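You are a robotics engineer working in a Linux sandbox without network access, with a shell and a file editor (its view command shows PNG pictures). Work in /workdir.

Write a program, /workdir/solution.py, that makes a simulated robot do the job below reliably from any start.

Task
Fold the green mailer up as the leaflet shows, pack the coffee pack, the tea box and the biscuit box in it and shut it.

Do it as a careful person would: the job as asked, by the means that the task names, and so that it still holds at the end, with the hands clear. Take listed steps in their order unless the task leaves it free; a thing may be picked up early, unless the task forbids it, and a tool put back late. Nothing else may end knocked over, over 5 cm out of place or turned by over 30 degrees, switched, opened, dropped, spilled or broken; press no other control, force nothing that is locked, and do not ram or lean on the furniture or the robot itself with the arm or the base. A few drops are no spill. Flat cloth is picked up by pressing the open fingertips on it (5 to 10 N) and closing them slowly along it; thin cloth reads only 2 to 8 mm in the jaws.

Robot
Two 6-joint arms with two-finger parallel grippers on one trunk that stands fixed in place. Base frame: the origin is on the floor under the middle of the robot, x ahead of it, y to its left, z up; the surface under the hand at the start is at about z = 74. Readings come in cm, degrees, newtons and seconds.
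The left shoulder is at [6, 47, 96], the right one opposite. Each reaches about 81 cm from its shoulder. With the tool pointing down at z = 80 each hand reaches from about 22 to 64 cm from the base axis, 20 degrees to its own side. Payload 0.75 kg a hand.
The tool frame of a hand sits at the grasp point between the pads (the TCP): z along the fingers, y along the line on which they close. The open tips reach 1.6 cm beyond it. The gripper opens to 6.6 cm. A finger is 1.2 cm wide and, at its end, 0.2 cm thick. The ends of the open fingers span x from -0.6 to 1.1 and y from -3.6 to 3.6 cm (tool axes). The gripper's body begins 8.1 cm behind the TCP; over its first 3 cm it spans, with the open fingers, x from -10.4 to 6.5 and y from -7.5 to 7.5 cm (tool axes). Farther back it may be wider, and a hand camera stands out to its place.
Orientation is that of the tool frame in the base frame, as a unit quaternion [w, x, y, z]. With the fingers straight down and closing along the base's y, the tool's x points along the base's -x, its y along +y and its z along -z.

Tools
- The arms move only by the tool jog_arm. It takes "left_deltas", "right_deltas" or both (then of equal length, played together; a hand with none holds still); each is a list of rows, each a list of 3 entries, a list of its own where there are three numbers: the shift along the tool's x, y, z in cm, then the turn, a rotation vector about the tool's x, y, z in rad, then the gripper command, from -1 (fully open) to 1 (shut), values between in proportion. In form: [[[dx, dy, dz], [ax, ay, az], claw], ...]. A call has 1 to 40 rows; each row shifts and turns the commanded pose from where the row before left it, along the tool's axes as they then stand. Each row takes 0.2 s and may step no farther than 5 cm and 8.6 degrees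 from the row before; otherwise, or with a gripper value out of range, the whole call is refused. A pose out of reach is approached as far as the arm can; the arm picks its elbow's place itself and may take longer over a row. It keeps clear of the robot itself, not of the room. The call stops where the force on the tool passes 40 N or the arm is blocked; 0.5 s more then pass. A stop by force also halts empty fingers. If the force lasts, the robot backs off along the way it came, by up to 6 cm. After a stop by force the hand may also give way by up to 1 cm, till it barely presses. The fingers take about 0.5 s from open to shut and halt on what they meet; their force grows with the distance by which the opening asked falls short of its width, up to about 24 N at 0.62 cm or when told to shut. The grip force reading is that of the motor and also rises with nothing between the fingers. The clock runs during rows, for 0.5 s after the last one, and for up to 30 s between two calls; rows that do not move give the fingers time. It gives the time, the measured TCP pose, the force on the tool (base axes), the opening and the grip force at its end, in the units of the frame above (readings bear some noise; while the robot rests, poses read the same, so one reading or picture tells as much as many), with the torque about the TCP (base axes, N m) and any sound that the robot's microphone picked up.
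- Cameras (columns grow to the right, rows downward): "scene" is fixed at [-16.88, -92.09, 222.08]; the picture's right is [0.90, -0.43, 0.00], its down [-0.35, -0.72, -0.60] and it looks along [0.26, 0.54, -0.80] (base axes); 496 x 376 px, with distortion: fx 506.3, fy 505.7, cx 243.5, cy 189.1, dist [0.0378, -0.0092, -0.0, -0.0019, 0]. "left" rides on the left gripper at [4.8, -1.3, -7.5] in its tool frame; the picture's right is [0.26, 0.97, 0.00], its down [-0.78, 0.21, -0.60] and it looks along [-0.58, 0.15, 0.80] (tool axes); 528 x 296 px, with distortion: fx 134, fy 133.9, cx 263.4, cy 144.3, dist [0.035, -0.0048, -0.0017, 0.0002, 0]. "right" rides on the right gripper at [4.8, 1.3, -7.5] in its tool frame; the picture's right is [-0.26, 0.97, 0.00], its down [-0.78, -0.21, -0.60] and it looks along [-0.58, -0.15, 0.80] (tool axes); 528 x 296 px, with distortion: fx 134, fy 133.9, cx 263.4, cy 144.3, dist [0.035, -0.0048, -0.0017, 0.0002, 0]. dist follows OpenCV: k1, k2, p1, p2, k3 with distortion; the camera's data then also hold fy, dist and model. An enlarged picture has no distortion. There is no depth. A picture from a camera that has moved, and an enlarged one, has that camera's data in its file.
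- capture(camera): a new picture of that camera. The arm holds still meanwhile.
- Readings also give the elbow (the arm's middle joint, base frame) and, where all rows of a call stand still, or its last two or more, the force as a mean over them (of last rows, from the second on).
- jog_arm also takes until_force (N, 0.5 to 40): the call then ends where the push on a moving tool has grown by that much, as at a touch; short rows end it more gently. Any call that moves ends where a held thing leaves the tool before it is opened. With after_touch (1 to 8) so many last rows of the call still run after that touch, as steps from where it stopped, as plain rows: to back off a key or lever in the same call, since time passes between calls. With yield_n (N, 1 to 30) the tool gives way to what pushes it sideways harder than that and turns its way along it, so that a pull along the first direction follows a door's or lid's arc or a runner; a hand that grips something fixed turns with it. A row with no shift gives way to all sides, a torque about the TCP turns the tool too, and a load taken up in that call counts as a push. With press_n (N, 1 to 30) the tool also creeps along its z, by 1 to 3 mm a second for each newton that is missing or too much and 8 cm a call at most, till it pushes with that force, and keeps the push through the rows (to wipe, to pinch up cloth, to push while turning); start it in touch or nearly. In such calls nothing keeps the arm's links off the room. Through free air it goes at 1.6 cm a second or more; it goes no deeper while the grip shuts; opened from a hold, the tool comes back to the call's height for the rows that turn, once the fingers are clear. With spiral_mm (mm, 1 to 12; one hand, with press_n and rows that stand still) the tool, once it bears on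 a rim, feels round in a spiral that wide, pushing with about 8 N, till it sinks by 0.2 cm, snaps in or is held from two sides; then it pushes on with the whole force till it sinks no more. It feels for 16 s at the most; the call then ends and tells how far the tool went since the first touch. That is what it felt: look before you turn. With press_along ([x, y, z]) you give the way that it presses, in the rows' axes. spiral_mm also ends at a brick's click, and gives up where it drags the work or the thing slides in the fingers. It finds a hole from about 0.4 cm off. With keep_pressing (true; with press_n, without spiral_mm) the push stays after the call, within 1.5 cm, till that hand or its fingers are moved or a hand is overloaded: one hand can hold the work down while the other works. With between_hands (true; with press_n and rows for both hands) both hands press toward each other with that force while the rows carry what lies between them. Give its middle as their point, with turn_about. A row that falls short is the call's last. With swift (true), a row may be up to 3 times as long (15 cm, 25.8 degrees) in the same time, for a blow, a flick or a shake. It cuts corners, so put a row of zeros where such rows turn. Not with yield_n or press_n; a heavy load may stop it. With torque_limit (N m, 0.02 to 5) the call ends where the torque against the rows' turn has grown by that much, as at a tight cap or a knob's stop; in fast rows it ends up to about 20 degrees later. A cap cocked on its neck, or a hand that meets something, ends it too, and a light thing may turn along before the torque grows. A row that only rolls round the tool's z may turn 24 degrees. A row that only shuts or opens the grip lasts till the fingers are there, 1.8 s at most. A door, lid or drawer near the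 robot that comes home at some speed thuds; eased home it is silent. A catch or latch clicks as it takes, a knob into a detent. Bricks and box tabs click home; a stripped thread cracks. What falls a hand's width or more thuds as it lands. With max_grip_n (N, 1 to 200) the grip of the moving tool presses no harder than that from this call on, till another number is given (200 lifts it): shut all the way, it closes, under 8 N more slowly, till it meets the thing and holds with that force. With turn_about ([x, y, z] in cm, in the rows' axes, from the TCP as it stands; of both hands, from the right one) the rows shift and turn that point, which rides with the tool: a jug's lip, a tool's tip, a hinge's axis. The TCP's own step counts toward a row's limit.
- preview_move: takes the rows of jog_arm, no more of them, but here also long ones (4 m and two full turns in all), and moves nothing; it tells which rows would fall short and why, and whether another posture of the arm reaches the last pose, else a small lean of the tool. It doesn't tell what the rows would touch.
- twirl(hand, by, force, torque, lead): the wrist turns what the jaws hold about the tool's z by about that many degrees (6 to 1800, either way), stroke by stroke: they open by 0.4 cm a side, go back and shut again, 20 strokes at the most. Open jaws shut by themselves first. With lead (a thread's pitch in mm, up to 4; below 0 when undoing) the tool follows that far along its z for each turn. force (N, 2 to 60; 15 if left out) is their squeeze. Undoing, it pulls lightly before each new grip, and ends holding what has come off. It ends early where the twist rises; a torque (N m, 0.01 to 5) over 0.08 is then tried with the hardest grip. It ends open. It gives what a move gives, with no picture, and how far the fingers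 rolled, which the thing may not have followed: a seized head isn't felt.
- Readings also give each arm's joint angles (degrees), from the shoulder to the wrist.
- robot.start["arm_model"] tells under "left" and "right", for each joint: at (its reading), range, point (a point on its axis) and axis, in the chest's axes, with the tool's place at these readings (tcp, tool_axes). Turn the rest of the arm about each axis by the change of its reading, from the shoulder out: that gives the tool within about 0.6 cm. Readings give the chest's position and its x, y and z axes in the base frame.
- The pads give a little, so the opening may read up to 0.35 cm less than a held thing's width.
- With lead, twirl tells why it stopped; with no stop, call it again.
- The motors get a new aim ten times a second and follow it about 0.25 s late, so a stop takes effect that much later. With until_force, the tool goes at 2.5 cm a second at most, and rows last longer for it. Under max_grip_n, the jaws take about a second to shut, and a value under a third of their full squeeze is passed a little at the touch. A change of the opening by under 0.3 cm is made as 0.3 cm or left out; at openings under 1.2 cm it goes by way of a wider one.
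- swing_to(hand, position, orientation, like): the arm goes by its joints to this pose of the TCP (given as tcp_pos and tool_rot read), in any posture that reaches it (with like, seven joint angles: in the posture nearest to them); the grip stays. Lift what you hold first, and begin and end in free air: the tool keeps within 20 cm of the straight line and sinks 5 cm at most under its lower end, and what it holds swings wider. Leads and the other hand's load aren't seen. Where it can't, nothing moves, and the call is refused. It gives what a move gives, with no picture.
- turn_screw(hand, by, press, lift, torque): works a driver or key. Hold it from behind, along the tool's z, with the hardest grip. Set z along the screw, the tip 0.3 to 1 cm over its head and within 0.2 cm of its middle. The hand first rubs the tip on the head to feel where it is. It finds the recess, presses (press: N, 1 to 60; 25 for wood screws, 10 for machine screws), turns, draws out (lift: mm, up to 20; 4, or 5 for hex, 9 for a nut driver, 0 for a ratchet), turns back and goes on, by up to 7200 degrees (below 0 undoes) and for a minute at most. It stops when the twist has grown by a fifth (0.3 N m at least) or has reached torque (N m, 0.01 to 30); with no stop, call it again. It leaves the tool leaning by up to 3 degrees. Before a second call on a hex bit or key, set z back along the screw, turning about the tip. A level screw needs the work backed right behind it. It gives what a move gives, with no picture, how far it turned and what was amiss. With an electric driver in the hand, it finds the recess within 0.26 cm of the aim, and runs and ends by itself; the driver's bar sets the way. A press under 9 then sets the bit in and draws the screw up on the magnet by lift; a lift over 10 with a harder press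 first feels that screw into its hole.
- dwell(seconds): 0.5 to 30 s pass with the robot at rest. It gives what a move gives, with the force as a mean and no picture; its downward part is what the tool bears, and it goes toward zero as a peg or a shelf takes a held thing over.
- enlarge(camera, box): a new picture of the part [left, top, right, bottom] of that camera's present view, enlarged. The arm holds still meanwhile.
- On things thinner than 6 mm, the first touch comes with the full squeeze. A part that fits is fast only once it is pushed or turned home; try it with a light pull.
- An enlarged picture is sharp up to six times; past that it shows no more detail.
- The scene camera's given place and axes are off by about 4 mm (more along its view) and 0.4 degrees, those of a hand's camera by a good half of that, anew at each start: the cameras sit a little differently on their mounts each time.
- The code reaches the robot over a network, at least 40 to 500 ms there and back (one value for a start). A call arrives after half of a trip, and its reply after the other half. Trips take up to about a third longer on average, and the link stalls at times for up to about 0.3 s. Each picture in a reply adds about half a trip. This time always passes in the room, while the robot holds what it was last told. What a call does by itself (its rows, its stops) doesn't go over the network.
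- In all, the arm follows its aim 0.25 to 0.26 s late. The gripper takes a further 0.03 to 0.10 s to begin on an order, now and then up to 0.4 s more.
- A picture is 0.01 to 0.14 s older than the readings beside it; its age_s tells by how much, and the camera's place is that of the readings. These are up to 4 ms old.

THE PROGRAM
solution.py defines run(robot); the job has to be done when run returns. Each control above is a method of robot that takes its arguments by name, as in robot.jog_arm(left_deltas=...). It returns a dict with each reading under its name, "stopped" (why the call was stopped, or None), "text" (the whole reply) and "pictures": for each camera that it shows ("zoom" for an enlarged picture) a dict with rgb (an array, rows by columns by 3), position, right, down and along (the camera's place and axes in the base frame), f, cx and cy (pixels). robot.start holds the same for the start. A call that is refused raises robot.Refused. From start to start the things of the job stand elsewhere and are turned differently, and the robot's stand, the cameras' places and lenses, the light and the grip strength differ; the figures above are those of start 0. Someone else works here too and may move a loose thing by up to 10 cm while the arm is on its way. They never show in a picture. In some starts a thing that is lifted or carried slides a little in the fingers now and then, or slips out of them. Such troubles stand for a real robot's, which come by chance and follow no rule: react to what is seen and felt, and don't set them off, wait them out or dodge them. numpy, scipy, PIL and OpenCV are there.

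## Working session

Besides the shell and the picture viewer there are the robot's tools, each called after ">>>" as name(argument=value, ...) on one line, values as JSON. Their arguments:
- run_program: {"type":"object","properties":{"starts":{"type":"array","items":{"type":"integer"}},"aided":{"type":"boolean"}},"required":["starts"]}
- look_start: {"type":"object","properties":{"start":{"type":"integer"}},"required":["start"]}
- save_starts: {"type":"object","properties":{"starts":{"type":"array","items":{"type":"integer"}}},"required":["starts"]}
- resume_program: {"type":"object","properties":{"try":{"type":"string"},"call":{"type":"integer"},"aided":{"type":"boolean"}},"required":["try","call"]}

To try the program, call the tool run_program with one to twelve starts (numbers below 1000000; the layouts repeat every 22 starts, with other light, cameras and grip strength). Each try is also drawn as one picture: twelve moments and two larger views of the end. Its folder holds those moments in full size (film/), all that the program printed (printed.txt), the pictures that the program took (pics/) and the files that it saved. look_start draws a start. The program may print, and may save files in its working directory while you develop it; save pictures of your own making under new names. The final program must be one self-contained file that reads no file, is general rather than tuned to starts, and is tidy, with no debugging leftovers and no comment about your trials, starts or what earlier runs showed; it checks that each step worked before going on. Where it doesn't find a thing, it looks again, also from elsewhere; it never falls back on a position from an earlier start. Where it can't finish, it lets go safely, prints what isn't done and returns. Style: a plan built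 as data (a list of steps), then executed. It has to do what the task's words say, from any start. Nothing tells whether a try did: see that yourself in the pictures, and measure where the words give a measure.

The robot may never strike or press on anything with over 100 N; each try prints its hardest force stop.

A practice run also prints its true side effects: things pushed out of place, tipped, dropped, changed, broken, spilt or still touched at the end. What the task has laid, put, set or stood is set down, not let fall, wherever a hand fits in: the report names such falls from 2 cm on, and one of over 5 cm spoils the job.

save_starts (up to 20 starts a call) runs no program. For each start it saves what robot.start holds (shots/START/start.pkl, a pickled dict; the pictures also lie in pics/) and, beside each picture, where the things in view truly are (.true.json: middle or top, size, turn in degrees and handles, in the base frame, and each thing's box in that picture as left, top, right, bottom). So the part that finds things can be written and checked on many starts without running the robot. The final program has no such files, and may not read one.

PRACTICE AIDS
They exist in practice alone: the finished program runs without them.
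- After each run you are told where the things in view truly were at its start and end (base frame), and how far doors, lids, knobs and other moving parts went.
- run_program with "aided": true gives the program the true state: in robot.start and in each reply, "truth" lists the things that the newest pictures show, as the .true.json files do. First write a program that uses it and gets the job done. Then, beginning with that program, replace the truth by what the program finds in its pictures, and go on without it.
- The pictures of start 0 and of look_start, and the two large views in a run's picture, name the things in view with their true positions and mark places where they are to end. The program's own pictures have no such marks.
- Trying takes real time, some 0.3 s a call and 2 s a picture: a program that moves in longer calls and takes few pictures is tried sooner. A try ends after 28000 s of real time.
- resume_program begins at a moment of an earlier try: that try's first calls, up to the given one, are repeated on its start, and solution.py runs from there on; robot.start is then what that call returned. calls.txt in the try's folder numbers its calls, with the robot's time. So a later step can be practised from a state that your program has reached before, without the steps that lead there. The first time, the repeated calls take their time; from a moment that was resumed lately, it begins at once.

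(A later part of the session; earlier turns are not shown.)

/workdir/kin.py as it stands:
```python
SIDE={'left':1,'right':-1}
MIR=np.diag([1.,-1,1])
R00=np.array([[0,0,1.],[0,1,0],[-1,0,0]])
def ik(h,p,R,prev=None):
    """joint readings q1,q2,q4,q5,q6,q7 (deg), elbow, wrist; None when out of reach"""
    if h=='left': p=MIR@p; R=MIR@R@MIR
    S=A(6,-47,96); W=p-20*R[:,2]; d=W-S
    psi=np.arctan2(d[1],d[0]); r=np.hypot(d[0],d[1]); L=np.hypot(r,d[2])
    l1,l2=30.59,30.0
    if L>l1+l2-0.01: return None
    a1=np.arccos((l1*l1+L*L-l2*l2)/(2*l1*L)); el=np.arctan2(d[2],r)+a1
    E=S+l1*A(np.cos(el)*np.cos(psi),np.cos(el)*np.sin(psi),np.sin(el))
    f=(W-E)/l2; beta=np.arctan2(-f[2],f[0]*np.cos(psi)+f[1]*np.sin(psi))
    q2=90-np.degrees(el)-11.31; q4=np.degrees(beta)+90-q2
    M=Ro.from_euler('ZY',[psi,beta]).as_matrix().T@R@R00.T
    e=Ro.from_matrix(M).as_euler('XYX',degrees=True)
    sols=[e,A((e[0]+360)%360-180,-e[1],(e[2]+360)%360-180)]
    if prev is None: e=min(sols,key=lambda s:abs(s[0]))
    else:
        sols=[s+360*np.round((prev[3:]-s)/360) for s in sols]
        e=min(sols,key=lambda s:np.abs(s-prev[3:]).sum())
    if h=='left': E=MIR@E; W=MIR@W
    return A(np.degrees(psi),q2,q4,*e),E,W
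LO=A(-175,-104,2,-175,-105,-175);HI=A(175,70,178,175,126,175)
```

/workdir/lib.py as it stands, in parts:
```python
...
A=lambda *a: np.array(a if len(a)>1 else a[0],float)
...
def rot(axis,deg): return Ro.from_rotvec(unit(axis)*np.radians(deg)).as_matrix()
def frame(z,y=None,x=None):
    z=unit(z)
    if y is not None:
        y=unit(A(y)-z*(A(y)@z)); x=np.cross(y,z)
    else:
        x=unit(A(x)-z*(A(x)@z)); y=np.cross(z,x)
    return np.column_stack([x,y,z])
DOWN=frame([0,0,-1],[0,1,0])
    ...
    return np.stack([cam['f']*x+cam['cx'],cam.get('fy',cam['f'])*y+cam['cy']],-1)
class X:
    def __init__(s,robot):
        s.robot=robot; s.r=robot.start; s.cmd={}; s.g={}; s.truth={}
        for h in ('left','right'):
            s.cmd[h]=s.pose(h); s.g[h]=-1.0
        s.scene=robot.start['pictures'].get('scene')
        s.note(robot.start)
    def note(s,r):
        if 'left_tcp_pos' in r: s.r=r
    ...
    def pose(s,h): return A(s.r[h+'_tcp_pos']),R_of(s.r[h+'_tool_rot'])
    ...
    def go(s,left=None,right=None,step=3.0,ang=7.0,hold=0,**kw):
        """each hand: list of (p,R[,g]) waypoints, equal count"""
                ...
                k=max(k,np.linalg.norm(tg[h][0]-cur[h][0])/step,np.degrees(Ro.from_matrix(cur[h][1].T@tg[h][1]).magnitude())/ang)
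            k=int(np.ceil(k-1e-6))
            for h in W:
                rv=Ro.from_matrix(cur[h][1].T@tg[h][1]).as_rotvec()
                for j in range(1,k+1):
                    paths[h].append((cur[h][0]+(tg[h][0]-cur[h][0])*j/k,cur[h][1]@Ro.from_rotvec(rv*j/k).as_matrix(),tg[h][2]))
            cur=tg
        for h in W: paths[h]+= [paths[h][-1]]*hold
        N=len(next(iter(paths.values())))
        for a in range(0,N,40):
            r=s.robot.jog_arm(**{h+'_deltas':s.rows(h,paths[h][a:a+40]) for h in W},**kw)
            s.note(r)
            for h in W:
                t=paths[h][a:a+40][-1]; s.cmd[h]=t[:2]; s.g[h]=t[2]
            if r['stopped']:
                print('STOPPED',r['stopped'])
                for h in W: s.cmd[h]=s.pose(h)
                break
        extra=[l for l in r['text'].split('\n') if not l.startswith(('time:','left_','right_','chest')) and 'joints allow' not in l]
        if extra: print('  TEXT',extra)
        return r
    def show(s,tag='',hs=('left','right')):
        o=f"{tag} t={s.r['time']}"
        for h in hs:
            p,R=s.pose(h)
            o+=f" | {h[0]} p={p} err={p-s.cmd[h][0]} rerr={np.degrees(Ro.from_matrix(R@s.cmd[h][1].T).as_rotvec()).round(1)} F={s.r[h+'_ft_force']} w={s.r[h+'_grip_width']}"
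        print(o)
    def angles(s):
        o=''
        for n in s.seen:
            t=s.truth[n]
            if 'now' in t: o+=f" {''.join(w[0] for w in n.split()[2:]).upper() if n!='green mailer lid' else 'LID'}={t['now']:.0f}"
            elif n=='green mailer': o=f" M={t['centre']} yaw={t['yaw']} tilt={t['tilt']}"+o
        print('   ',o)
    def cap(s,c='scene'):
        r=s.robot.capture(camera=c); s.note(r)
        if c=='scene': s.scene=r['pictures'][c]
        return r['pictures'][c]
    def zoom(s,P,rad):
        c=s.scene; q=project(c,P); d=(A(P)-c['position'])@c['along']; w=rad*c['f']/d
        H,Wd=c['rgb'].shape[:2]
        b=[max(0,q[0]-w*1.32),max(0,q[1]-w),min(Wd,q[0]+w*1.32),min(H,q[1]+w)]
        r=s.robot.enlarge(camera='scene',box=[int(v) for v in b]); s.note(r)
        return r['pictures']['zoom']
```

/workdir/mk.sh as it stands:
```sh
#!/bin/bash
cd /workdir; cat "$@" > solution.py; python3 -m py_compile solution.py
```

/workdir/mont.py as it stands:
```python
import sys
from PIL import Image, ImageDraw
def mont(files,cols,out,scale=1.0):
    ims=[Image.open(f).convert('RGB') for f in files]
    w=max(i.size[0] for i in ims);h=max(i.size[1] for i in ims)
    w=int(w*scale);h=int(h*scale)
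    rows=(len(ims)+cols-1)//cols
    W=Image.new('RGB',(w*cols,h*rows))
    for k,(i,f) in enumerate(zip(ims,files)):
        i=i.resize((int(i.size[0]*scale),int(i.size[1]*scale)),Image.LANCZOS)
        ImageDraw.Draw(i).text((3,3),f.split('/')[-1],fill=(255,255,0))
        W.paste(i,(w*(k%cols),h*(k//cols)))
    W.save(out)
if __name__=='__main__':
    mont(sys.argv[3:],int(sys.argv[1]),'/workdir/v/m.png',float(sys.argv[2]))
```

View /workdir/v/a.png

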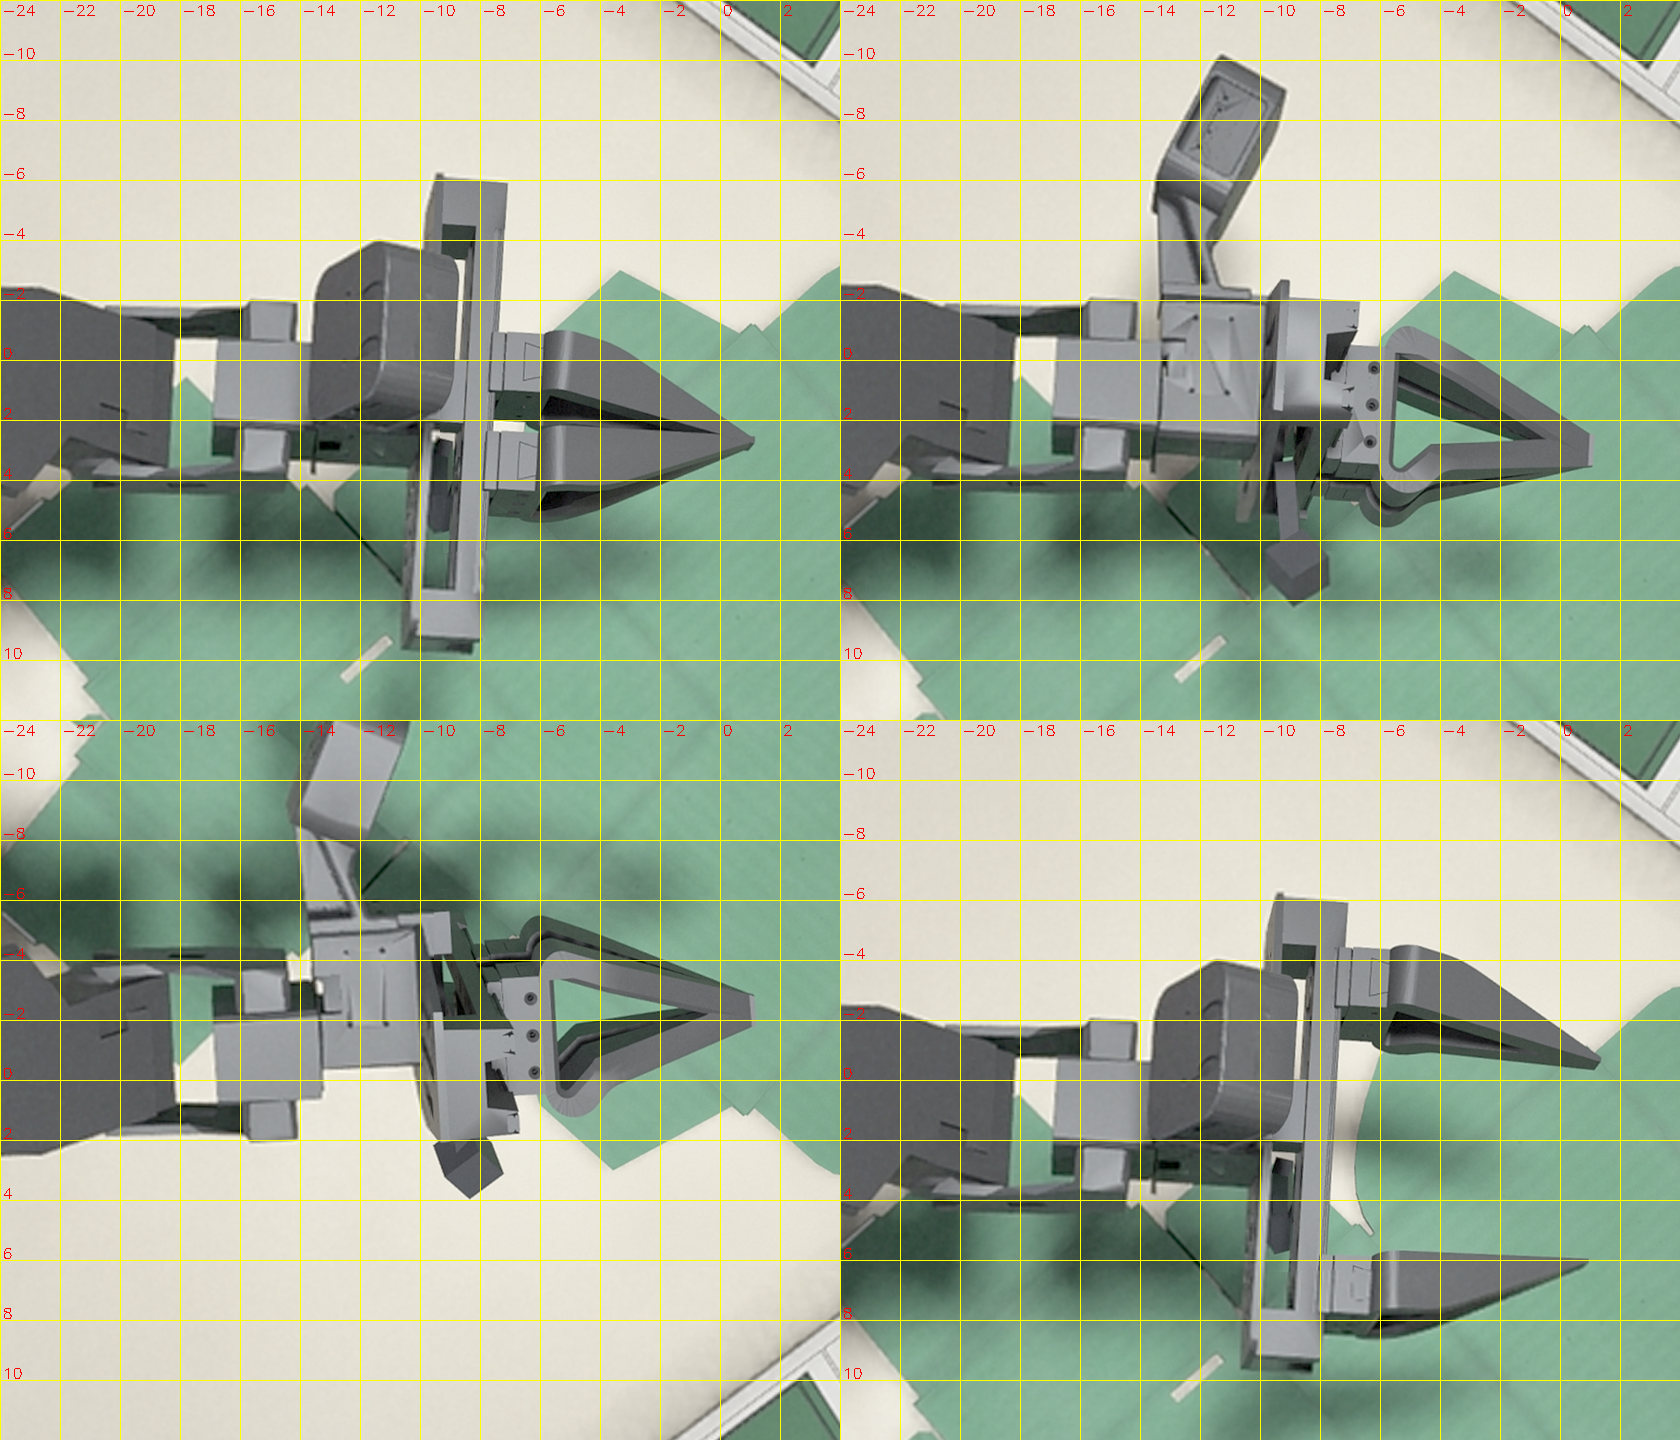

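```bash
cd /workdir; python3 - <<'EOF'
s=open('lib.py').read()
s=s.replace("""        N=len(next(iter(paths.values())))
""","""        N=len(next(iter(paths.values())))
        for h in W:
            j=s.r[h+'_joint angles']; prev=A(j[0],j[1],*j[3:])
            for i,(p,R,g) in enumerate(paths[h]):
                k=ik(h,p,R,prev)
                if k is None or (k[0]<LO).any() or (k[0]>HI).any() or np.abs(k[0]-prev).max()>40:
                    raise Exception(f'IK {h} row {i}/{N} {p} {k and k[0]} prev {prev}')
                prev=k[0]
""")
s+='''
TIP=A(0.2,0,1.6)
class Box:
    def __init__(s,c,yaw):
        s.c=A(c[0],c[1],74.0); s.R=rot([0,0,1],yaw+90)
    def p(s,*a): return s.c+s.R@A(*a)
    def inv(s,p): return s.R.T@(p-s.c)
    def tip(s,t,R,g=1,off=TIP):
        R=s.R@R
        return (s.p(t)-R@off,R,g)
def tilt(az,deg,spin=0):
    """tool leaning by deg, body toward azimuth az (box frame); spin 0: camera block (-x) on the upper side"""
    d=A(np.cos(np.radians(az)),np.sin(np.radians(az)),0)
    z=-(d*np.sin(np.radians(deg))+A(0,0,np.cos(np.radians(deg))))
    return frame(z,x=d)@rot([0,0,1],spin)
def box_of(x):
    t=x.truth['green mailer']; return Box(t['centre'],t['yaw'])
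'''
open('lib.py','w').write(s)
EOF
cat > e.py <<'EOF'
def run(robot):
    x=X(robot)
    x.go(left=([25,42,108],DOWN),right=([35,-30,100],DOWN,1))
    x.cap(); x.angles()
    B=box_of(x)
    RL=tilt(90,25)
    x.go(left=[B.tip([0,-5,15],RL),B.tip([0,-5,3],RL)],hold=3); x.show('above',['left'])
    for z in (1.5,1,0.5,0,-0.5,-1,-1.5,-2):
        x.go(left=B.tip([0,-5,z],RL),step=1,hold=2); x.show(f'z{z}',['left'])
    for i in range(2):
        x.go(left=B.tip([0,-5,z],RL),step=1,hold=2); x.show(f'again',['left'])
    RR=tilt(-90,45)
    x.go(right=[B.tip([0,-26.5,10],RR),B.tip([0,-26.5,2],RR)],hold=3); x.show('above',['right'])
    for z in (1,0.5,0,-0.5,-1):
        x.go(right=B.tip([0,-26.5,z],RR),step=1,hold=2); x.show(f'z{z}',['right'])
    x.zoom(B.p(0,-20,0),12); x.cap('right'); x.cap('left')
    for v in (-25,-24,-23.5,-23,-22.5,-22):
        x.go(right=B.tip([0,v,-0.5],RR),step=0.5,hold=2); x.show(f'v{v}',['right'])
    x.zoom(B.p(0,-20,0),12); x.angles(); x.cap('right')
    for v,z in ((-22,0.5),(-21.8,1),(-21.5,2),(-21,3)):
        x.go(right=B.tip([0,v,z],RR),step=0.5,hold=2); x.show(f'v{v}',['right'])
        x.zoom(B.p(0,-20,0),12); x.angles()
    x.cap('right')
EOF
./mk.sh lib.py kin.py e.py; cat > last.sh <<'EOF'
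#!/bin/bash
ls -d /workdir/runs/* | tail -1
EOF
chmod +x last.sh
```

```text
(no output)
```

>>> run_program(starts=[5], aided=true)

```text
start 5: the program ran to its end; ended at 48 s after 39 calls; force stops 4, the hardest at 46 N; side effects: none; picture: runs/005_start5/film.png
truly, at the start (base frame, cm): green mailer middle [28.8, 5.4, 74.1], turned -80.0 degrees; coffee pack middle [33.4, 35.1, 75.6], turned -163.0 degrees; green mailer inside top [29.2, 5.5, 74.3], turned -80.0 degrees; tea box middle [45.6, 30.5, 75.5], turned -164.0 degrees; biscuit box middle [27.5, -37.1, 75.3], turned -123.0 degrees; green mailer right outer wall middle [31.1, -7.9, 74.1], turned to 0.0 degrees (shut 90.0, open 0.0); green mailer right back ear middle [40.0, -5.6, 74.1], turned to 0.0 degrees (shut 90.0, open 0.0); green mailer right wall top middle [31.7, -11.3, 74.1], turned to 0.0 degrees (shut 90.0, open 0.0); green mailer right inner wall middle [32.3, -14.7, 74.1], turned to 0.0 degrees (shut 90.0, open 0.0); green mailer right front ear middle [22.0, -8.7, 74.1], turned to -0.0 degrees (shut 90.0, open 0.0); green mailer back wall middle [38.0, 7.0, 74.1], turned to -0.0 degrees (shut 90.0, open 0.0); green mailer right lid wing middle [49.1, -2.8, 74.1], turned to 0.0 degrees (shut 90.0, open 0.0); green mailer front wall middle [19.7, 3.9, 74.1], turned to 0.0 degrees (shut 90.0, open 0.0); green mailer left back ear middle [35.7, 19.5, 74.1], turned to 0.0 degrees (shut 90.0, open 0.0); green mailer lid middle [47.0, 8.5, 74.1], turned to -0.0 degrees (shut 90.0, open 0.0); green mailer left inner wall middle [25.4, 25.5, 74.1], turned to 0.0 degrees (shut 90.0, open 0.0)
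truly, at the end (base frame, cm): green mailer middle [28.9, 7.2, 74.1], turned -81.0 degrees; coffee pack middle [33.4, 35.1, 75.6], turned -163.0 degrees; tea box middle [45.6, 30.5, 75.5], turned -164.0 degrees; biscuit box middle [27.5, -37.1, 75.3], turned -123.0 degrees; green mailer right inner wall middle [32.0, -13.0, 74.2], turned to -0.0 degrees (shut 90.0, open 0.0); green mailer right outer wall middle [30.9, -6.2, 74.2], turned to 0.0 degrees (shut 90.0, open 0.0); green mailer right wall top middle [31.5, -9.6, 74.2], turned to -0.0 degrees (shut 90.0, open 0.0); green mailer right back ear middle [39.9, -4.1, 74.2], turned to 0.0 degrees (shut 90.0, open 0.0); green mailer right front ear middle [21.8, -6.8, 74.2], turned to 0.0 degrees (shut 90.0, open 0.0); green mailer back wall middle [38.2, 8.6, 74.1], turned to -0.0 degrees (shut 90.0, open 0.0); green mailer front wall middle [19.8, 5.8, 74.2], turned to 0.1 degrees (shut 90.0, open 0.0); green mailer right lid wing middle [49.0, -1.5, 74.2], turned to 0.0 degrees (shut 90.0, open 0.0); green mailer lid middle [47.2, 9.9, 74.2], turned to 0.0 degrees (shut 90.0, open 0.0); green mailer left outer wall middle [26.9, 20.5, 74.2], turned to 0.0 degrees (shut 90.0, open 0.0); green mailer left back ear middle [36.1, 21.1, 74.2], turned to 0.0 degrees (shut 90.0, open 0.0); green mailer left front ear middle [18.0, 18.4, 74.2], turned to 0.0 degrees (shut 90.0, open 0.0)
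truly, parts that move: green mailer right outer wall turns from 90 (shut) to 0 (open) degrees: 0 at the start, 0 to 0.1 on the way, 0 at the end; green mailer right back ear turns from 90 (shut) to 0 (open) degrees: 0 at the start, 0 to 0 on the way, 0 at the end; green mailer right wall top turns from 90 (shut) to 0 (open) degrees: 0 at the start, 0 to 0 on the way, -0 at the end; green mailer right inner wall turns from 90 (shut) to 0 (open) degrees: 0 at the start, 0 to 0 on the way, -0 at the end; green mailer right front ear turns from 90 (shut) to 0 (open) degrees: -0 at the start, -0 to -0 on the way, 0 at the end; green mailer back wall turns from 90 (shut) to 0 (open) degrees: -0 at the start, -0 to -0 on the way, -0 at the end; green mailer right lid wing turns from 90 (shut) to 0 (open) degrees: 0 at the start, 0 to 0 on the way, 0 at the end; green mailer front wall turns from 90 (shut) to 0 (open) degrees: 0 at the start, 0 to 0.1 on the way, 0.1 at the end
pose is now the measured one
  TEXT ['stops so far: 3, the hardest at 46 N', 'stopped in row 6 (right hand): the force on the tool passed its limit at 43 N (the readings are from after the stop); the commanded pose is now the measured one']
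v-24 t=34.3 | r p=[ 33.94 -20.69  76.14] err=[0. 0. 0.] rerr=[0. 0. 0.] F=[-0.1, 3.1, 0.1] w=0.0
STOPPED stopped in row 6 (right hand): the force on the tool passed its limit at 41 N (the readings are from after the stop); the commanded pose is now the measured one
  TEXT ['stops so far: 4, the hardest at 46 N', 'stopped in row 6 (right hand): the force on the tool passed its limit at 41 N (the readings are from after the stop); the commanded pose is now the measured one']
v-23.5 t=36.1 | r p=[ 34.18 -20.24  76.16] err=[0. 0. 0.] rerr=[0. 0. 0.] F=[-0.7, -4.1, 2.0] w=0.0
  TEXT ['stops so far: 4, the hardest at 46 N']
v-23 t=38.3 | r p=[ 33.82 -18.49  76.22] err=[ 0.85 -0.26  1.45] rerr=[ 1.5 -1.2 -1.6] F=[-3.4, -10.7, 19.3] w=0.0
  TEXT ['stops so far: 4, the hardest at 46 N']
v-22.5 t=39.5 | r p=[ 33.76 -17.92  76.21] err=[ 0.88 -0.19  1.44] rerr=[ 1.4 -1.3 -1.1] F=[-5.5, -10.7, 20.4] w=0.0
  TEXT ['stops so far: 4, the hardest at 46 N']
v-22 t=40.7 | r p=[ 33.68 -17.45  76.21] err=[ 0.89 -0.21  1.44] rerr=[ 1.7 -1.2 -1. ] F=[-2.8, -10.9, 19.4] w=0.0
     M=[29.2, 6.8, 74.2] yaw=-80.0 tilt=0 RIW=0 ROW=-0 RWT=-0 RBE=0 RFE=0 BW=-0 FW=0 RLW=0 LID=0 LOW=0 LBE=0
  TEXT ['stops so far: 4, the hardest at 46 N']
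v-22 t=42.4 | r p=[ 33.59 -17.43  76.26] err=[ 0.8  -0.19  0.49] rerr=[ 1.  -0.6 -1.3] F=[6.7, 0.1, 4.3] w=0.04
     M=[29.1, 6.9, 74.2] yaw=-81.0 tilt=0 RIW=0 ROW=0 RWT=-0 RBE=0 RFE=0 BW=-0 FW=0 RLW=0 LID=0 LOW=0 LBE=0
  TEXT ['stops so far: 4, the hardest at 46 N']
v-21.8 t=44.0 | r p=[ 33.21 -17.23  76.23] err=[ 0.45 -0.19 -0.04] rerr=[ 0.7 -0.2 -1. ] F=[5.8, 1.7, -0.6] w=0.04
     M=[29.0, 7.1, 74.2] yaw=-81.0 tilt=0 RIW=0 ROW=-0 RWT=-0 RBE=0 RFE=0 BW=-0 FW=0 RLW=0 LID=0 LOW=-0 LBE=0
  TEXT ['stops so far: 4, the hardest at 46 N']
v-21.5 t=45.7 | r p=[ 32.6  -17.07  76.52] err=[-0.11 -0.32 -0.75] rerr=[-0.1  0.6 -0.3] F=[4.2, 1.8, -5.6] w=0.0
     M=[28.9, 7.2, 74.1] yaw=-81.0 tilt=0 RIW=-0 ROW=0 RWT=-0 RBE=0 RFE=0 BW=-0 FW=0 RLW=0 LID=0 LOW=0 LBE=0
  TEXT ['stops so far: 4, the hardest at 46 N']
v-21 t=47.5 | r p=[ 32.43 -16.59  77.54] err=[-0.19 -0.33 -0.73] rerr=[-0.1  0.6 -0.3] F=[5.9, 1.5, -4.1] w=0.0
     M=[28.9, 7.2, 74.1] yaw=-81.0 tilt=0 RIW=-0 ROW=0 RWT=-0 RBE=0 RFE=0 BW=-0 FW=0 RLW=0 LID=0 LOW=0 LBE=0
```

```bash
cd $(/workdir/last.sh); cut -c1-220 printed.txt; cd pics; python3 /workdir/mont.py 3 1.2 $(ls *.png | tail -n +5)
```

```text
     M=[28.8, 5.4, 74.1] yaw=-80.0 tilt=0 RIW=0 RWT=0 ROW=0 RBE=0 RFE=-0 LIW=0 LWT=0 RLW=0 LOW=0 LBE=0 LFE=-0
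above t=7.6 | l p=[29.82  0.84 79.04] err=[ 0.24 -0.12  0.51] rerr=[ 0.1 -0.5 -0.1] F=[0.5, -1.7, 2.1] w=0.0
z1.5 t=9.0 | l p=[29.84  0.91 77.44] err=[ 0.26 -0.05  0.41] rerr=[ 0.2 -0.4 -0.1] F=[-0.3, -1.1, 2.4] w=0.0
z1 t=10.2 | l p=[29.79  0.94 76.95] err=[ 0.21 -0.02  0.42] rerr=[ 0.3 -0.3 -0.1] F=[-0.4, -0.1, 3.2] w=0.0
z0.5 t=11.4 | l p=[29.79  0.98 76.36] err=[0.21 0.02 0.33] rerr=[ 0.3 -0.5 -0.2] F=[-0.3, 1.3, 2.4] w=0.0
z0 t=12.6 | l p=[29.77  1.01 75.85] err=[0.19 0.05 0.32] rerr=[ 0.4 -0.4 -0.1] F=[-1.5, 1.5, 2.8] w=0.0
z-0.5 t=13.8 | l p=[29.8   0.94 75.78] err=[ 0.22 -0.02  0.75] rerr=[ 0.  -0.4 -0.1] F=[-3.4, 6.4, 8.8] w=0.0
z-1 t=15.0 | l p=[29.9   0.77 75.76] err=[ 0.32 -0.19  1.23] rerr=[-0.3 -0.6 -0.1] F=[-5.8, 8.1, 14.3] w=0.0
z-1.5 t=16.2 | l p=[30.04  0.55 75.74] err=[ 0.46 -0.41  1.71] rerr=[-0.8 -0.8  0.1] F=[-5.9, 10.2, 19.8] w=0.0
z-2 t=17.4 | l p=[30.16  0.3  75.76] err=[ 0.58 -0.66  2.23] rerr=[-1.3 -1.1  0. ] F=[-6.8, 11.0, 22.6] w=0.0
again t=18.6 | l p=[30.18  0.27 75.76] err=[ 0.6  -0.69  2.23] rerr=[-1.4 -1.2 -0. ] F=[-6.6, 10.6, 21.0] w=0.0
again t=19.8 | l p=[30.19  0.25 75.76] err=[ 0.61 -0.71  2.23] rerr=[-1.4 -1.2 -0. ] F=[-5.9, 10.6, 21.6] w=0.0
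above t=24.9 | r p=[ 33.64 -21.38  77.98] err=[0.07 0.29 0.71] rerr=[0.8 0.2 0.2] F=[-3.6, -3.1, 3.9] w=0.0
z1 t=26.1 | r p=[ 33.54 -21.41  76.95] err=[-0.03  0.26  0.68] rerr=[0.8 0.2 0.3] F=[-4.7, -1.8, 3.8] w=0.0
z0.5 t=27.3 | r p=[ 33.52 -21.4   76.42] err=[-0.05  0.27  0.65] rerr=[0.8 0.2 0.2] F=[-4.2, -3.1, 2.5] w=0.0
z0 t=28.5 | r p=[ 33.55 -21.4   76.12] err=[-0.02  0.27  0.85] rerr=[0.8 0.  0.3] F=[-8.5, -7.0, 12.9] w=0.0
z-0.5 t=29.7 | r p=[ 33.57 -21.4   76.1 ] err=[-0.    0.27  1.33] rerr=[ 1.3 -0.2  0.7] F=[-11.2, -14.4, 25.7] w=0.0
STOPPED stopped in row 3 (right hand): the force on the tool passed its limit at 46 N (the readings are from after the stop); the commanded pose is now the measured one
  TEXT ['stops so far: 1, the hardest at 46 N', 'stopped in row 3 (right hand): the force on the tool passed its limit at 46 N (the readings are from after the stop); the commanded pose is now the measured one']
z-1 t=30.8 | r p=[ 33.56 -21.38  76.12] err=[0. 0. 0.] rerr=[0. 0. 0.] F=[-4.7, -6.7, 14.6] w=0.08
STOPPED stopped in row 5 (right hand): the force on the tool passed its limit at 40 N (the readings are from after the stop); the commanded pose is now the measured one
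  TEXT ['stops so far: 2, the hardest at 46 N', 'stopped in row 5 (right hand): the force on the tool passed its limit at 40 N (the readings are from after the stop); the commanded pose is now the measured one']
v-25 t=32.6 | r p=[ 33.73 -21.24  76.14] err=[0. 0. 0.] rerr=[0. 0. 0.] F=[-0.9, -1.2, 3.5] w=0.0
STOPPED stopped in row 6 (right hand): the force on the tool passed its limit at 43 N (the readings are from after the stop); the commanded pose is now the measured one
  TEXT ['stops so far: 3, the hardest at 46 N', 'stopped in row 6 (right hand): the force on the tool passed its limit at 43 N (the readings are from after the stop); the commanded pose is now the measured one']
v-24 t=34.3 | r p=[ 33.94 -20.69  76.14] err=[0. 0. 0.] rerr=[0. 0. 0.] F=[-0.1, 3.1, 0.1] w=0.0
STOPPED stopped in row 6 (right hand): the force on the tool passed its limit at 41 N (the readings are from after the stop); the commanded pose is now the measured one
  TEXT ['stops so far: 4, the hardest at 46 N', 'stopped in row 6 (right hand): the force on the tool passed its limit at 41 N (the readings are from after the stop); the commanded pose is now the measured one']
v-23.5 t=36.1 | r p=[ 34.18 -20.24  76.16] err=[0. 0. 0.] rerr=[0. 0. 0.] F=[-0.7, -4.1, 2.0] w=0.0
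  TEXT ['stops so far: 4, the hardest at 46 N']
v-23 t=38.3 | r p=[ 33.82 -18.49  76.22] err=[ 0.85 -0.26  1.45] rerr=[ 1.5 -1.2 -1.6] F=[-3.4, -10.7, 19.3] w=0.0
  TEXT ['stops so far: 4, the hardest at 46 N']
v-22.5 t=39.5 | r p=[ 33.76 -17.92  76.21] err=[ 0.88 -0.19  1.44] rerr=[ 1.4 -1.3 -1.1] F=[-5.5, -10.7, 20.4] w=0.0
  TEXT ['stops so far: 4, the hardest at 46 N']
v-22 t=40.7 | r p=[ 33.68 -17.45  76.21] err=[ 0.89 -0.21  1.44] rerr=[ 1.7 -1.2 -1. ] F=[-2.8, -10.9, 19.4] w=0.0
     M=[29.2, 6.8, 74.2] yaw=-80.0 tilt=0 RIW=0 ROW=-0 RWT=-0 RBE=0 RFE=0 BW=-0 FW=0 RLW=0 LID=0 LOW=0 LBE=0
  TEXT ['stops so far: 4, the hardest at 46 N']
v-22 t=42.4 | r p=[ 33.59 -17.43  76.26] err=[ 0.8  -0.19  0.49] rerr=[ 1.  -0.6 -1.3] F=[6.7, 0.1, 4.3] w=0.04
     M=[29.1, 6.9, 74.2] yaw=-81.0 tilt=0 RIW=0 ROW=0 RWT=-0 RBE=0 RFE=0 BW=-0 FW=0 RLW=0 LID=0 LOW=0 LBE=0
  TEXT ['stops so far: 4, the hardest at 46 N']
v-21.8 t=44.0 | r p=[ 33.21 -17.23  76.23] err=[ 0.45 -0.19 -0.04] rerr=[ 0.7 -0.2 -1. ] F=[5.8, 1.7, -0.6] w=0.04
     M=[29.0, 7.1, 74.2] yaw=-81.0 tilt=0 RIW=0 ROW=-0 RWT=-0 RBE=0 RFE=0 BW=-0 FW=0 RLW=0 LID=0 LOW=-0 LBE=0
  TEXT ['stops so far: 4, the hardest at 46 N']
v-21.5 t=45.7 | r p=[ 32.6  -17.07  76.52] err=[-0.11 -0.32 -0.75] rerr=[-0.1  0.6 -0.3] F=[4.2, 1.8, -5.6] w=0.0
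     M=[28.9, 7.2, 74.1] yaw=-81.0 tilt=0 RIW=-0 ROW=0 RWT=-0 RBE=0 RFE=0 BW=-0 FW=0 RLW=0 LID=0 LOW=0 LBE=0
  TEXT ['stops so far: 4, the hardest at 46 N']
v-21 t=47.5 | r p=[ 32.43 -16.59  77.54] err=[-0.19 -0.33 -0.73] rerr=[-0.1  0.6 -0.3] F=[5.9, 1.5, -4.1] w=0.0
     M=[28.9, 7.2, 74.1] yaw=-81.0 tilt=0 RIW=-0 ROW=0 RWT=-0 RBE=0 RFE=0 BW=-0 FW=0 RLW=0 LID=0 LOW=0 LBE=0
```

View /workdir/v/m.png

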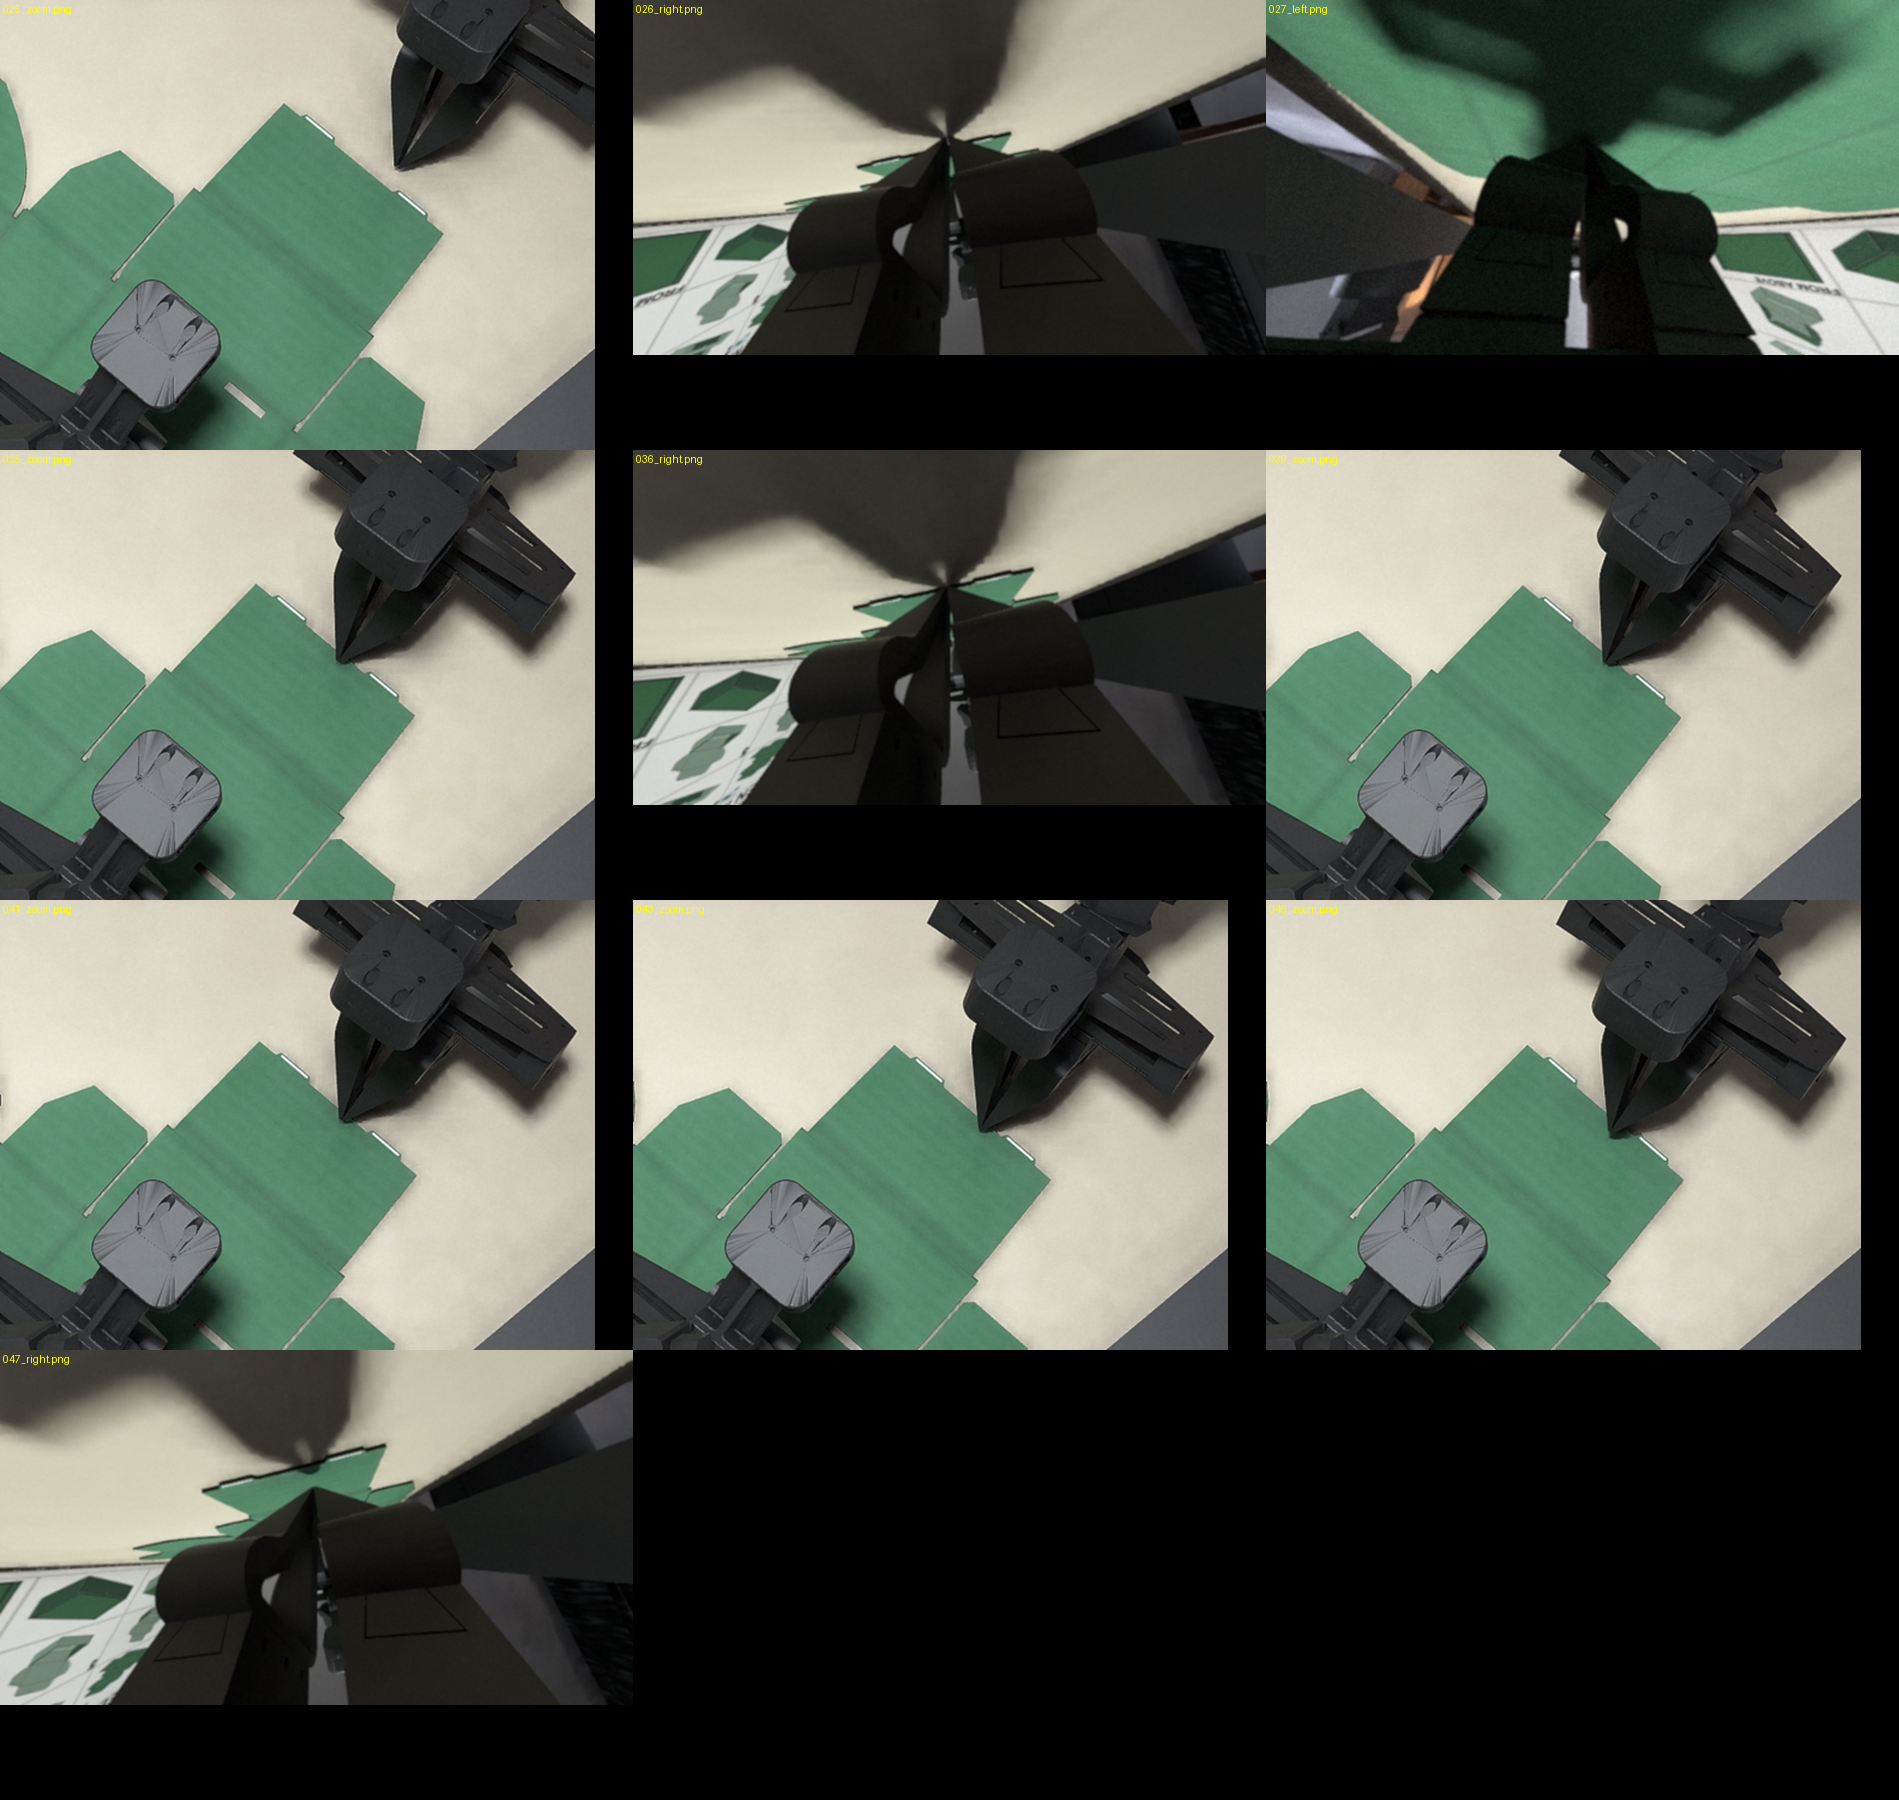

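```bash
cd /workdir; python3 - <<'EOF'
s=open('lib.py').read()
s=s.replace("class X:","""_log=open('log.txt','w')
def print(*a):
    _log.write(' '.join(str(v) for v in a)+'\\n'); _log.flush()
class X:""")
s=s.replace("not l.startswith(('time:','left_','right_','chest'))","not l.startswith(('time:','left_','right_','chest','stop'))")
s=s.replace("""            if r['stopped']:
                print('STOPPED',r['stopped'])""","""            if r['stopped']:
                print('STOPPED',r['stopped'][:110])""")
s=s.replace("""    def angles(s):""","""    def st(s,B,h,off,tag=''):
        p,R=s.pose(h); c,C=s.cmd[h]
        print(f"{tag} #{s.r['time']} {h[0]} tip={B.inv(p+R@off)} cmd={B.inv(c+C@off)} F={(B.R.T@A(s.r[h+'_ft_force'])).round(0)} w={s.r[h+'_grip_width']}")
    def angles(s):""")
open('lib.py','w').write(s)
EOF
cat > e.py <<'EOF'
def run(robot):
    x=X(robot)
    x.go(left=([25,42,108],DOWN),right=([35,-30,100],DOWN,1))
    x.cap(); x.angles()
    B=box_of(x)
    RL=tilt(90,25)
    x.go(left=[B.tip([0,-3,15],RL),B.tip([0,-3,3],RL),B.tip([0,-3,-1.2],RL)],hold=3); x.st(B,'left',TIP)
    RR=tilt(-90,45,90); O=A(0.2,-3.4,1.6)
    T=lambda v,z,R=RR:B.tip([0,v,z],R,-1,O)
    x.go(right=[T(-26,10),T(-26,2)],hold=3); x.st(B,'right',O)
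    r=x.go(right=T(-26,-2),step=0.3,until_force=5); x.st(B,'right',O)
    zc=B.inv(x.pose('right')[0]+x.pose('right')[1]@O)[2]
    x.go(right=T(-26,zc-0.7),hold=2);x.st(B,'right',O)
    x.zoom(B.p(0,-20,0),12); x.cap('right')
    for v in (-24,-23,-22.5,-22,-21.5):
        x.go(right=T(v,zc-0.5),step=0.5,hold=2); x.st(B,'right',O); x.st(B,'left',TIP)
    x.zoom(B.p(0,-20,0),12); x.angles(); x.cap('right')
    for v,z in ((-21.5,0.5),(-21.5,1.2),(-21.3,2),(-21,3),(-20,4)):
        x.go(right=T(v,zc+z),step=0.5,hold=2); x.st(B,'right',O); x.st(B,'left',TIP)
        x.zoom(B.p(0,-20,0),12); x.angles()
    x.cap('right')
EOF
./mk.sh lib.py kin.py e.py
cat > show.sh <<'EOF'
#!/bin/bash
# usage: show.sh cols scale lastN
cd $(/workdir/last.sh); pwd; cut -c1-200 log.txt; tail -5 printed.txt | cut -c1-300; cd pics; python3 /workdir/mont.py ${1:-3} ${2:-1} $(ls *.png | grep -v ^000 | tail -n ${3:-9})
EOF
chmod +x show.sh
```

```text
(no output)
```

>>> run_program(starts=[5], aided=true)

```text
start 5: the program ran to its end; ended at 31 s after 26 calls; force stops 1, the hardest at 40 N; side effects: welcome is still touched; picture: runs/006_start5/film.png
truly, at the start (base frame, cm): green mailer middle [28.8, 5.4, 74.1], turned -80.0 degrees; coffee pack middle [33.4, 35.1, 75.6], turned -163.0 degrees; green mailer inside top [29.2, 5.5, 74.3], turned -80.0 degrees; tea box middle [45.6, 30.5, 75.5], turned -164.0 degrees; biscuit box middle [27.5, -37.1, 75.3], turned -123.0 degrees; green mailer right outer wall middle [31.1, -7.9, 74.1], turned to 0.0 degrees (shut 90.0, open 0.0); green mailer right back ear middle [40.0, -5.6, 74.1], turned to 0.0 degrees (shut 90.0, open 0.0); green mailer right wall top middle [31.7, -11.3, 74.1], turned to 0.0 degrees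 (shut 90.0, open 0.0); green mailer right inner wall middle [32.3, -14.7, 74.1], turned to 0.0 degrees (shut 90.0, open 0.0); green mailer right front ear middle [22.0, -8.7, 74.1], turned to -0.0 degrees (shut 90.0, open 0.0); green mailer back wall middle [38.0, 7.0, 74.1], turned to -0.0 degrees (shut 90.0, open 0.0); green mailer right lid wing middle [49.1, -2.8, 74.1], turned to 0.0 degrees (shut 90.0, open 0.0); green mailer front wall middle [19.7, 3.9, 74.1], turned to 0.0 degrees (shut 90.0, open 0.0); green mailer left back ear middle [35.7, 19.5, 74.1], turned to 0.0 degrees (shut 90.0, open 0.0); green mailer lid middle [47.0, 8.5, 74.1], turned to -0.0 degrees (shut 90.0, open 0.0); green mailer left inner wall middle [25.4, 25.5, 74.1], turned to 0.0 degrees (shut 90.0, open 0.0)
truly, at the end (base frame, cm): green mailer middle [28.9, 7.5, 74.1], turned -82.0 degrees; coffee pack middle [33.4, 35.1, 75.6], turned -163.0 degrees; tea box middle [45.6, 30.5, 75.5], turned -164.0 degrees; biscuit box middle [27.5, -37.1, 75.3], turned -123.0 degrees; green mailer right inner wall middle [31.7, -12.7, 74.2], turned to -0.0 degrees (shut 90.0, open 0.0); green mailer right wall top middle [31.2, -9.3, 74.2], turned to 0.0 degrees (shut 90.0, open 0.0); green mailer right outer wall middle [30.7, -5.8, 74.2], turned to 0.0 degrees (shut 90.0, open 0.0); green mailer back wall middle [38.1, 8.8, 74.1], turned to -0.0 degrees (shut 90.0, open 0.0); green mailer front wall middle [19.7, 6.3, 74.2], turned to 0.1 degrees (shut 90.0, open 0.0); green mailer right back ear middle [39.7, -3.8, 74.2], turned to 0.0 degrees (shut 90.0, open 0.0); green mailer right front ear middle [21.5, -6.4, 74.2], turned to 0.1 degrees (shut 90.0, open 0.0); green mailer left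 outer wall middle [27.0, 20.9, 74.2], turned to 0.0 degrees (shut 90.0, open 0.0); green mailer lid middle [47.1, 10.1, 74.1], turned to 0.0 degrees (shut 90.0, open 0.0); green mailer right lid wing middle [48.8, -1.4, 74.2], turned to 0.0 degrees (shut 90.0, open 0.0); green mailer left back ear middle [36.2, 21.4, 74.2], turned to 0.0 degrees (shut 90.0, open 0.0); green mailer left front ear middle [18.0, 18.9, 74.2], turned to 0.0 degrees (shut 90.0, open 0.0)
truly, parts that move: green mailer right outer wall turns from 90 (shut) to 0 (open) degrees: 0 at the start, 0 to 0.1 on the way, 0 at the end; green mailer right back ear turns from 90 (shut) to 0 (open) degrees: 0 at the start, 0 to 0 on the way, 0 at the end; green mailer right wall top turns from 90 (shut) to 0 (open) degrees: 0 at the start, 0 to 0 on the way, 0 at the end; green mailer right inner wall turns from 90 (shut) to 0 (open) degrees: 0 at the start, 0 to 0 on the way, -0 at the end; green mailer right front ear turns from 90 (shut) to 0 (open) degrees: -0 at the start, -0 to 0.1 on the way, 0.1 at the end; green mailer back wall turns from 90 (shut) to 0 (open) degrees: -0 at the start, -0 to -0 on the way, -0 at the end; green mailer right lid wing turns from 90 (shut) to 0 (open) degrees: 0 at the start, 0 to 0 on the way, 0 at the end; green mailer front wall turns from 90 (shut) to 0 (open) degrees: 0 at the start, 0 to 0.1 on the way, 0.1 at the end
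```

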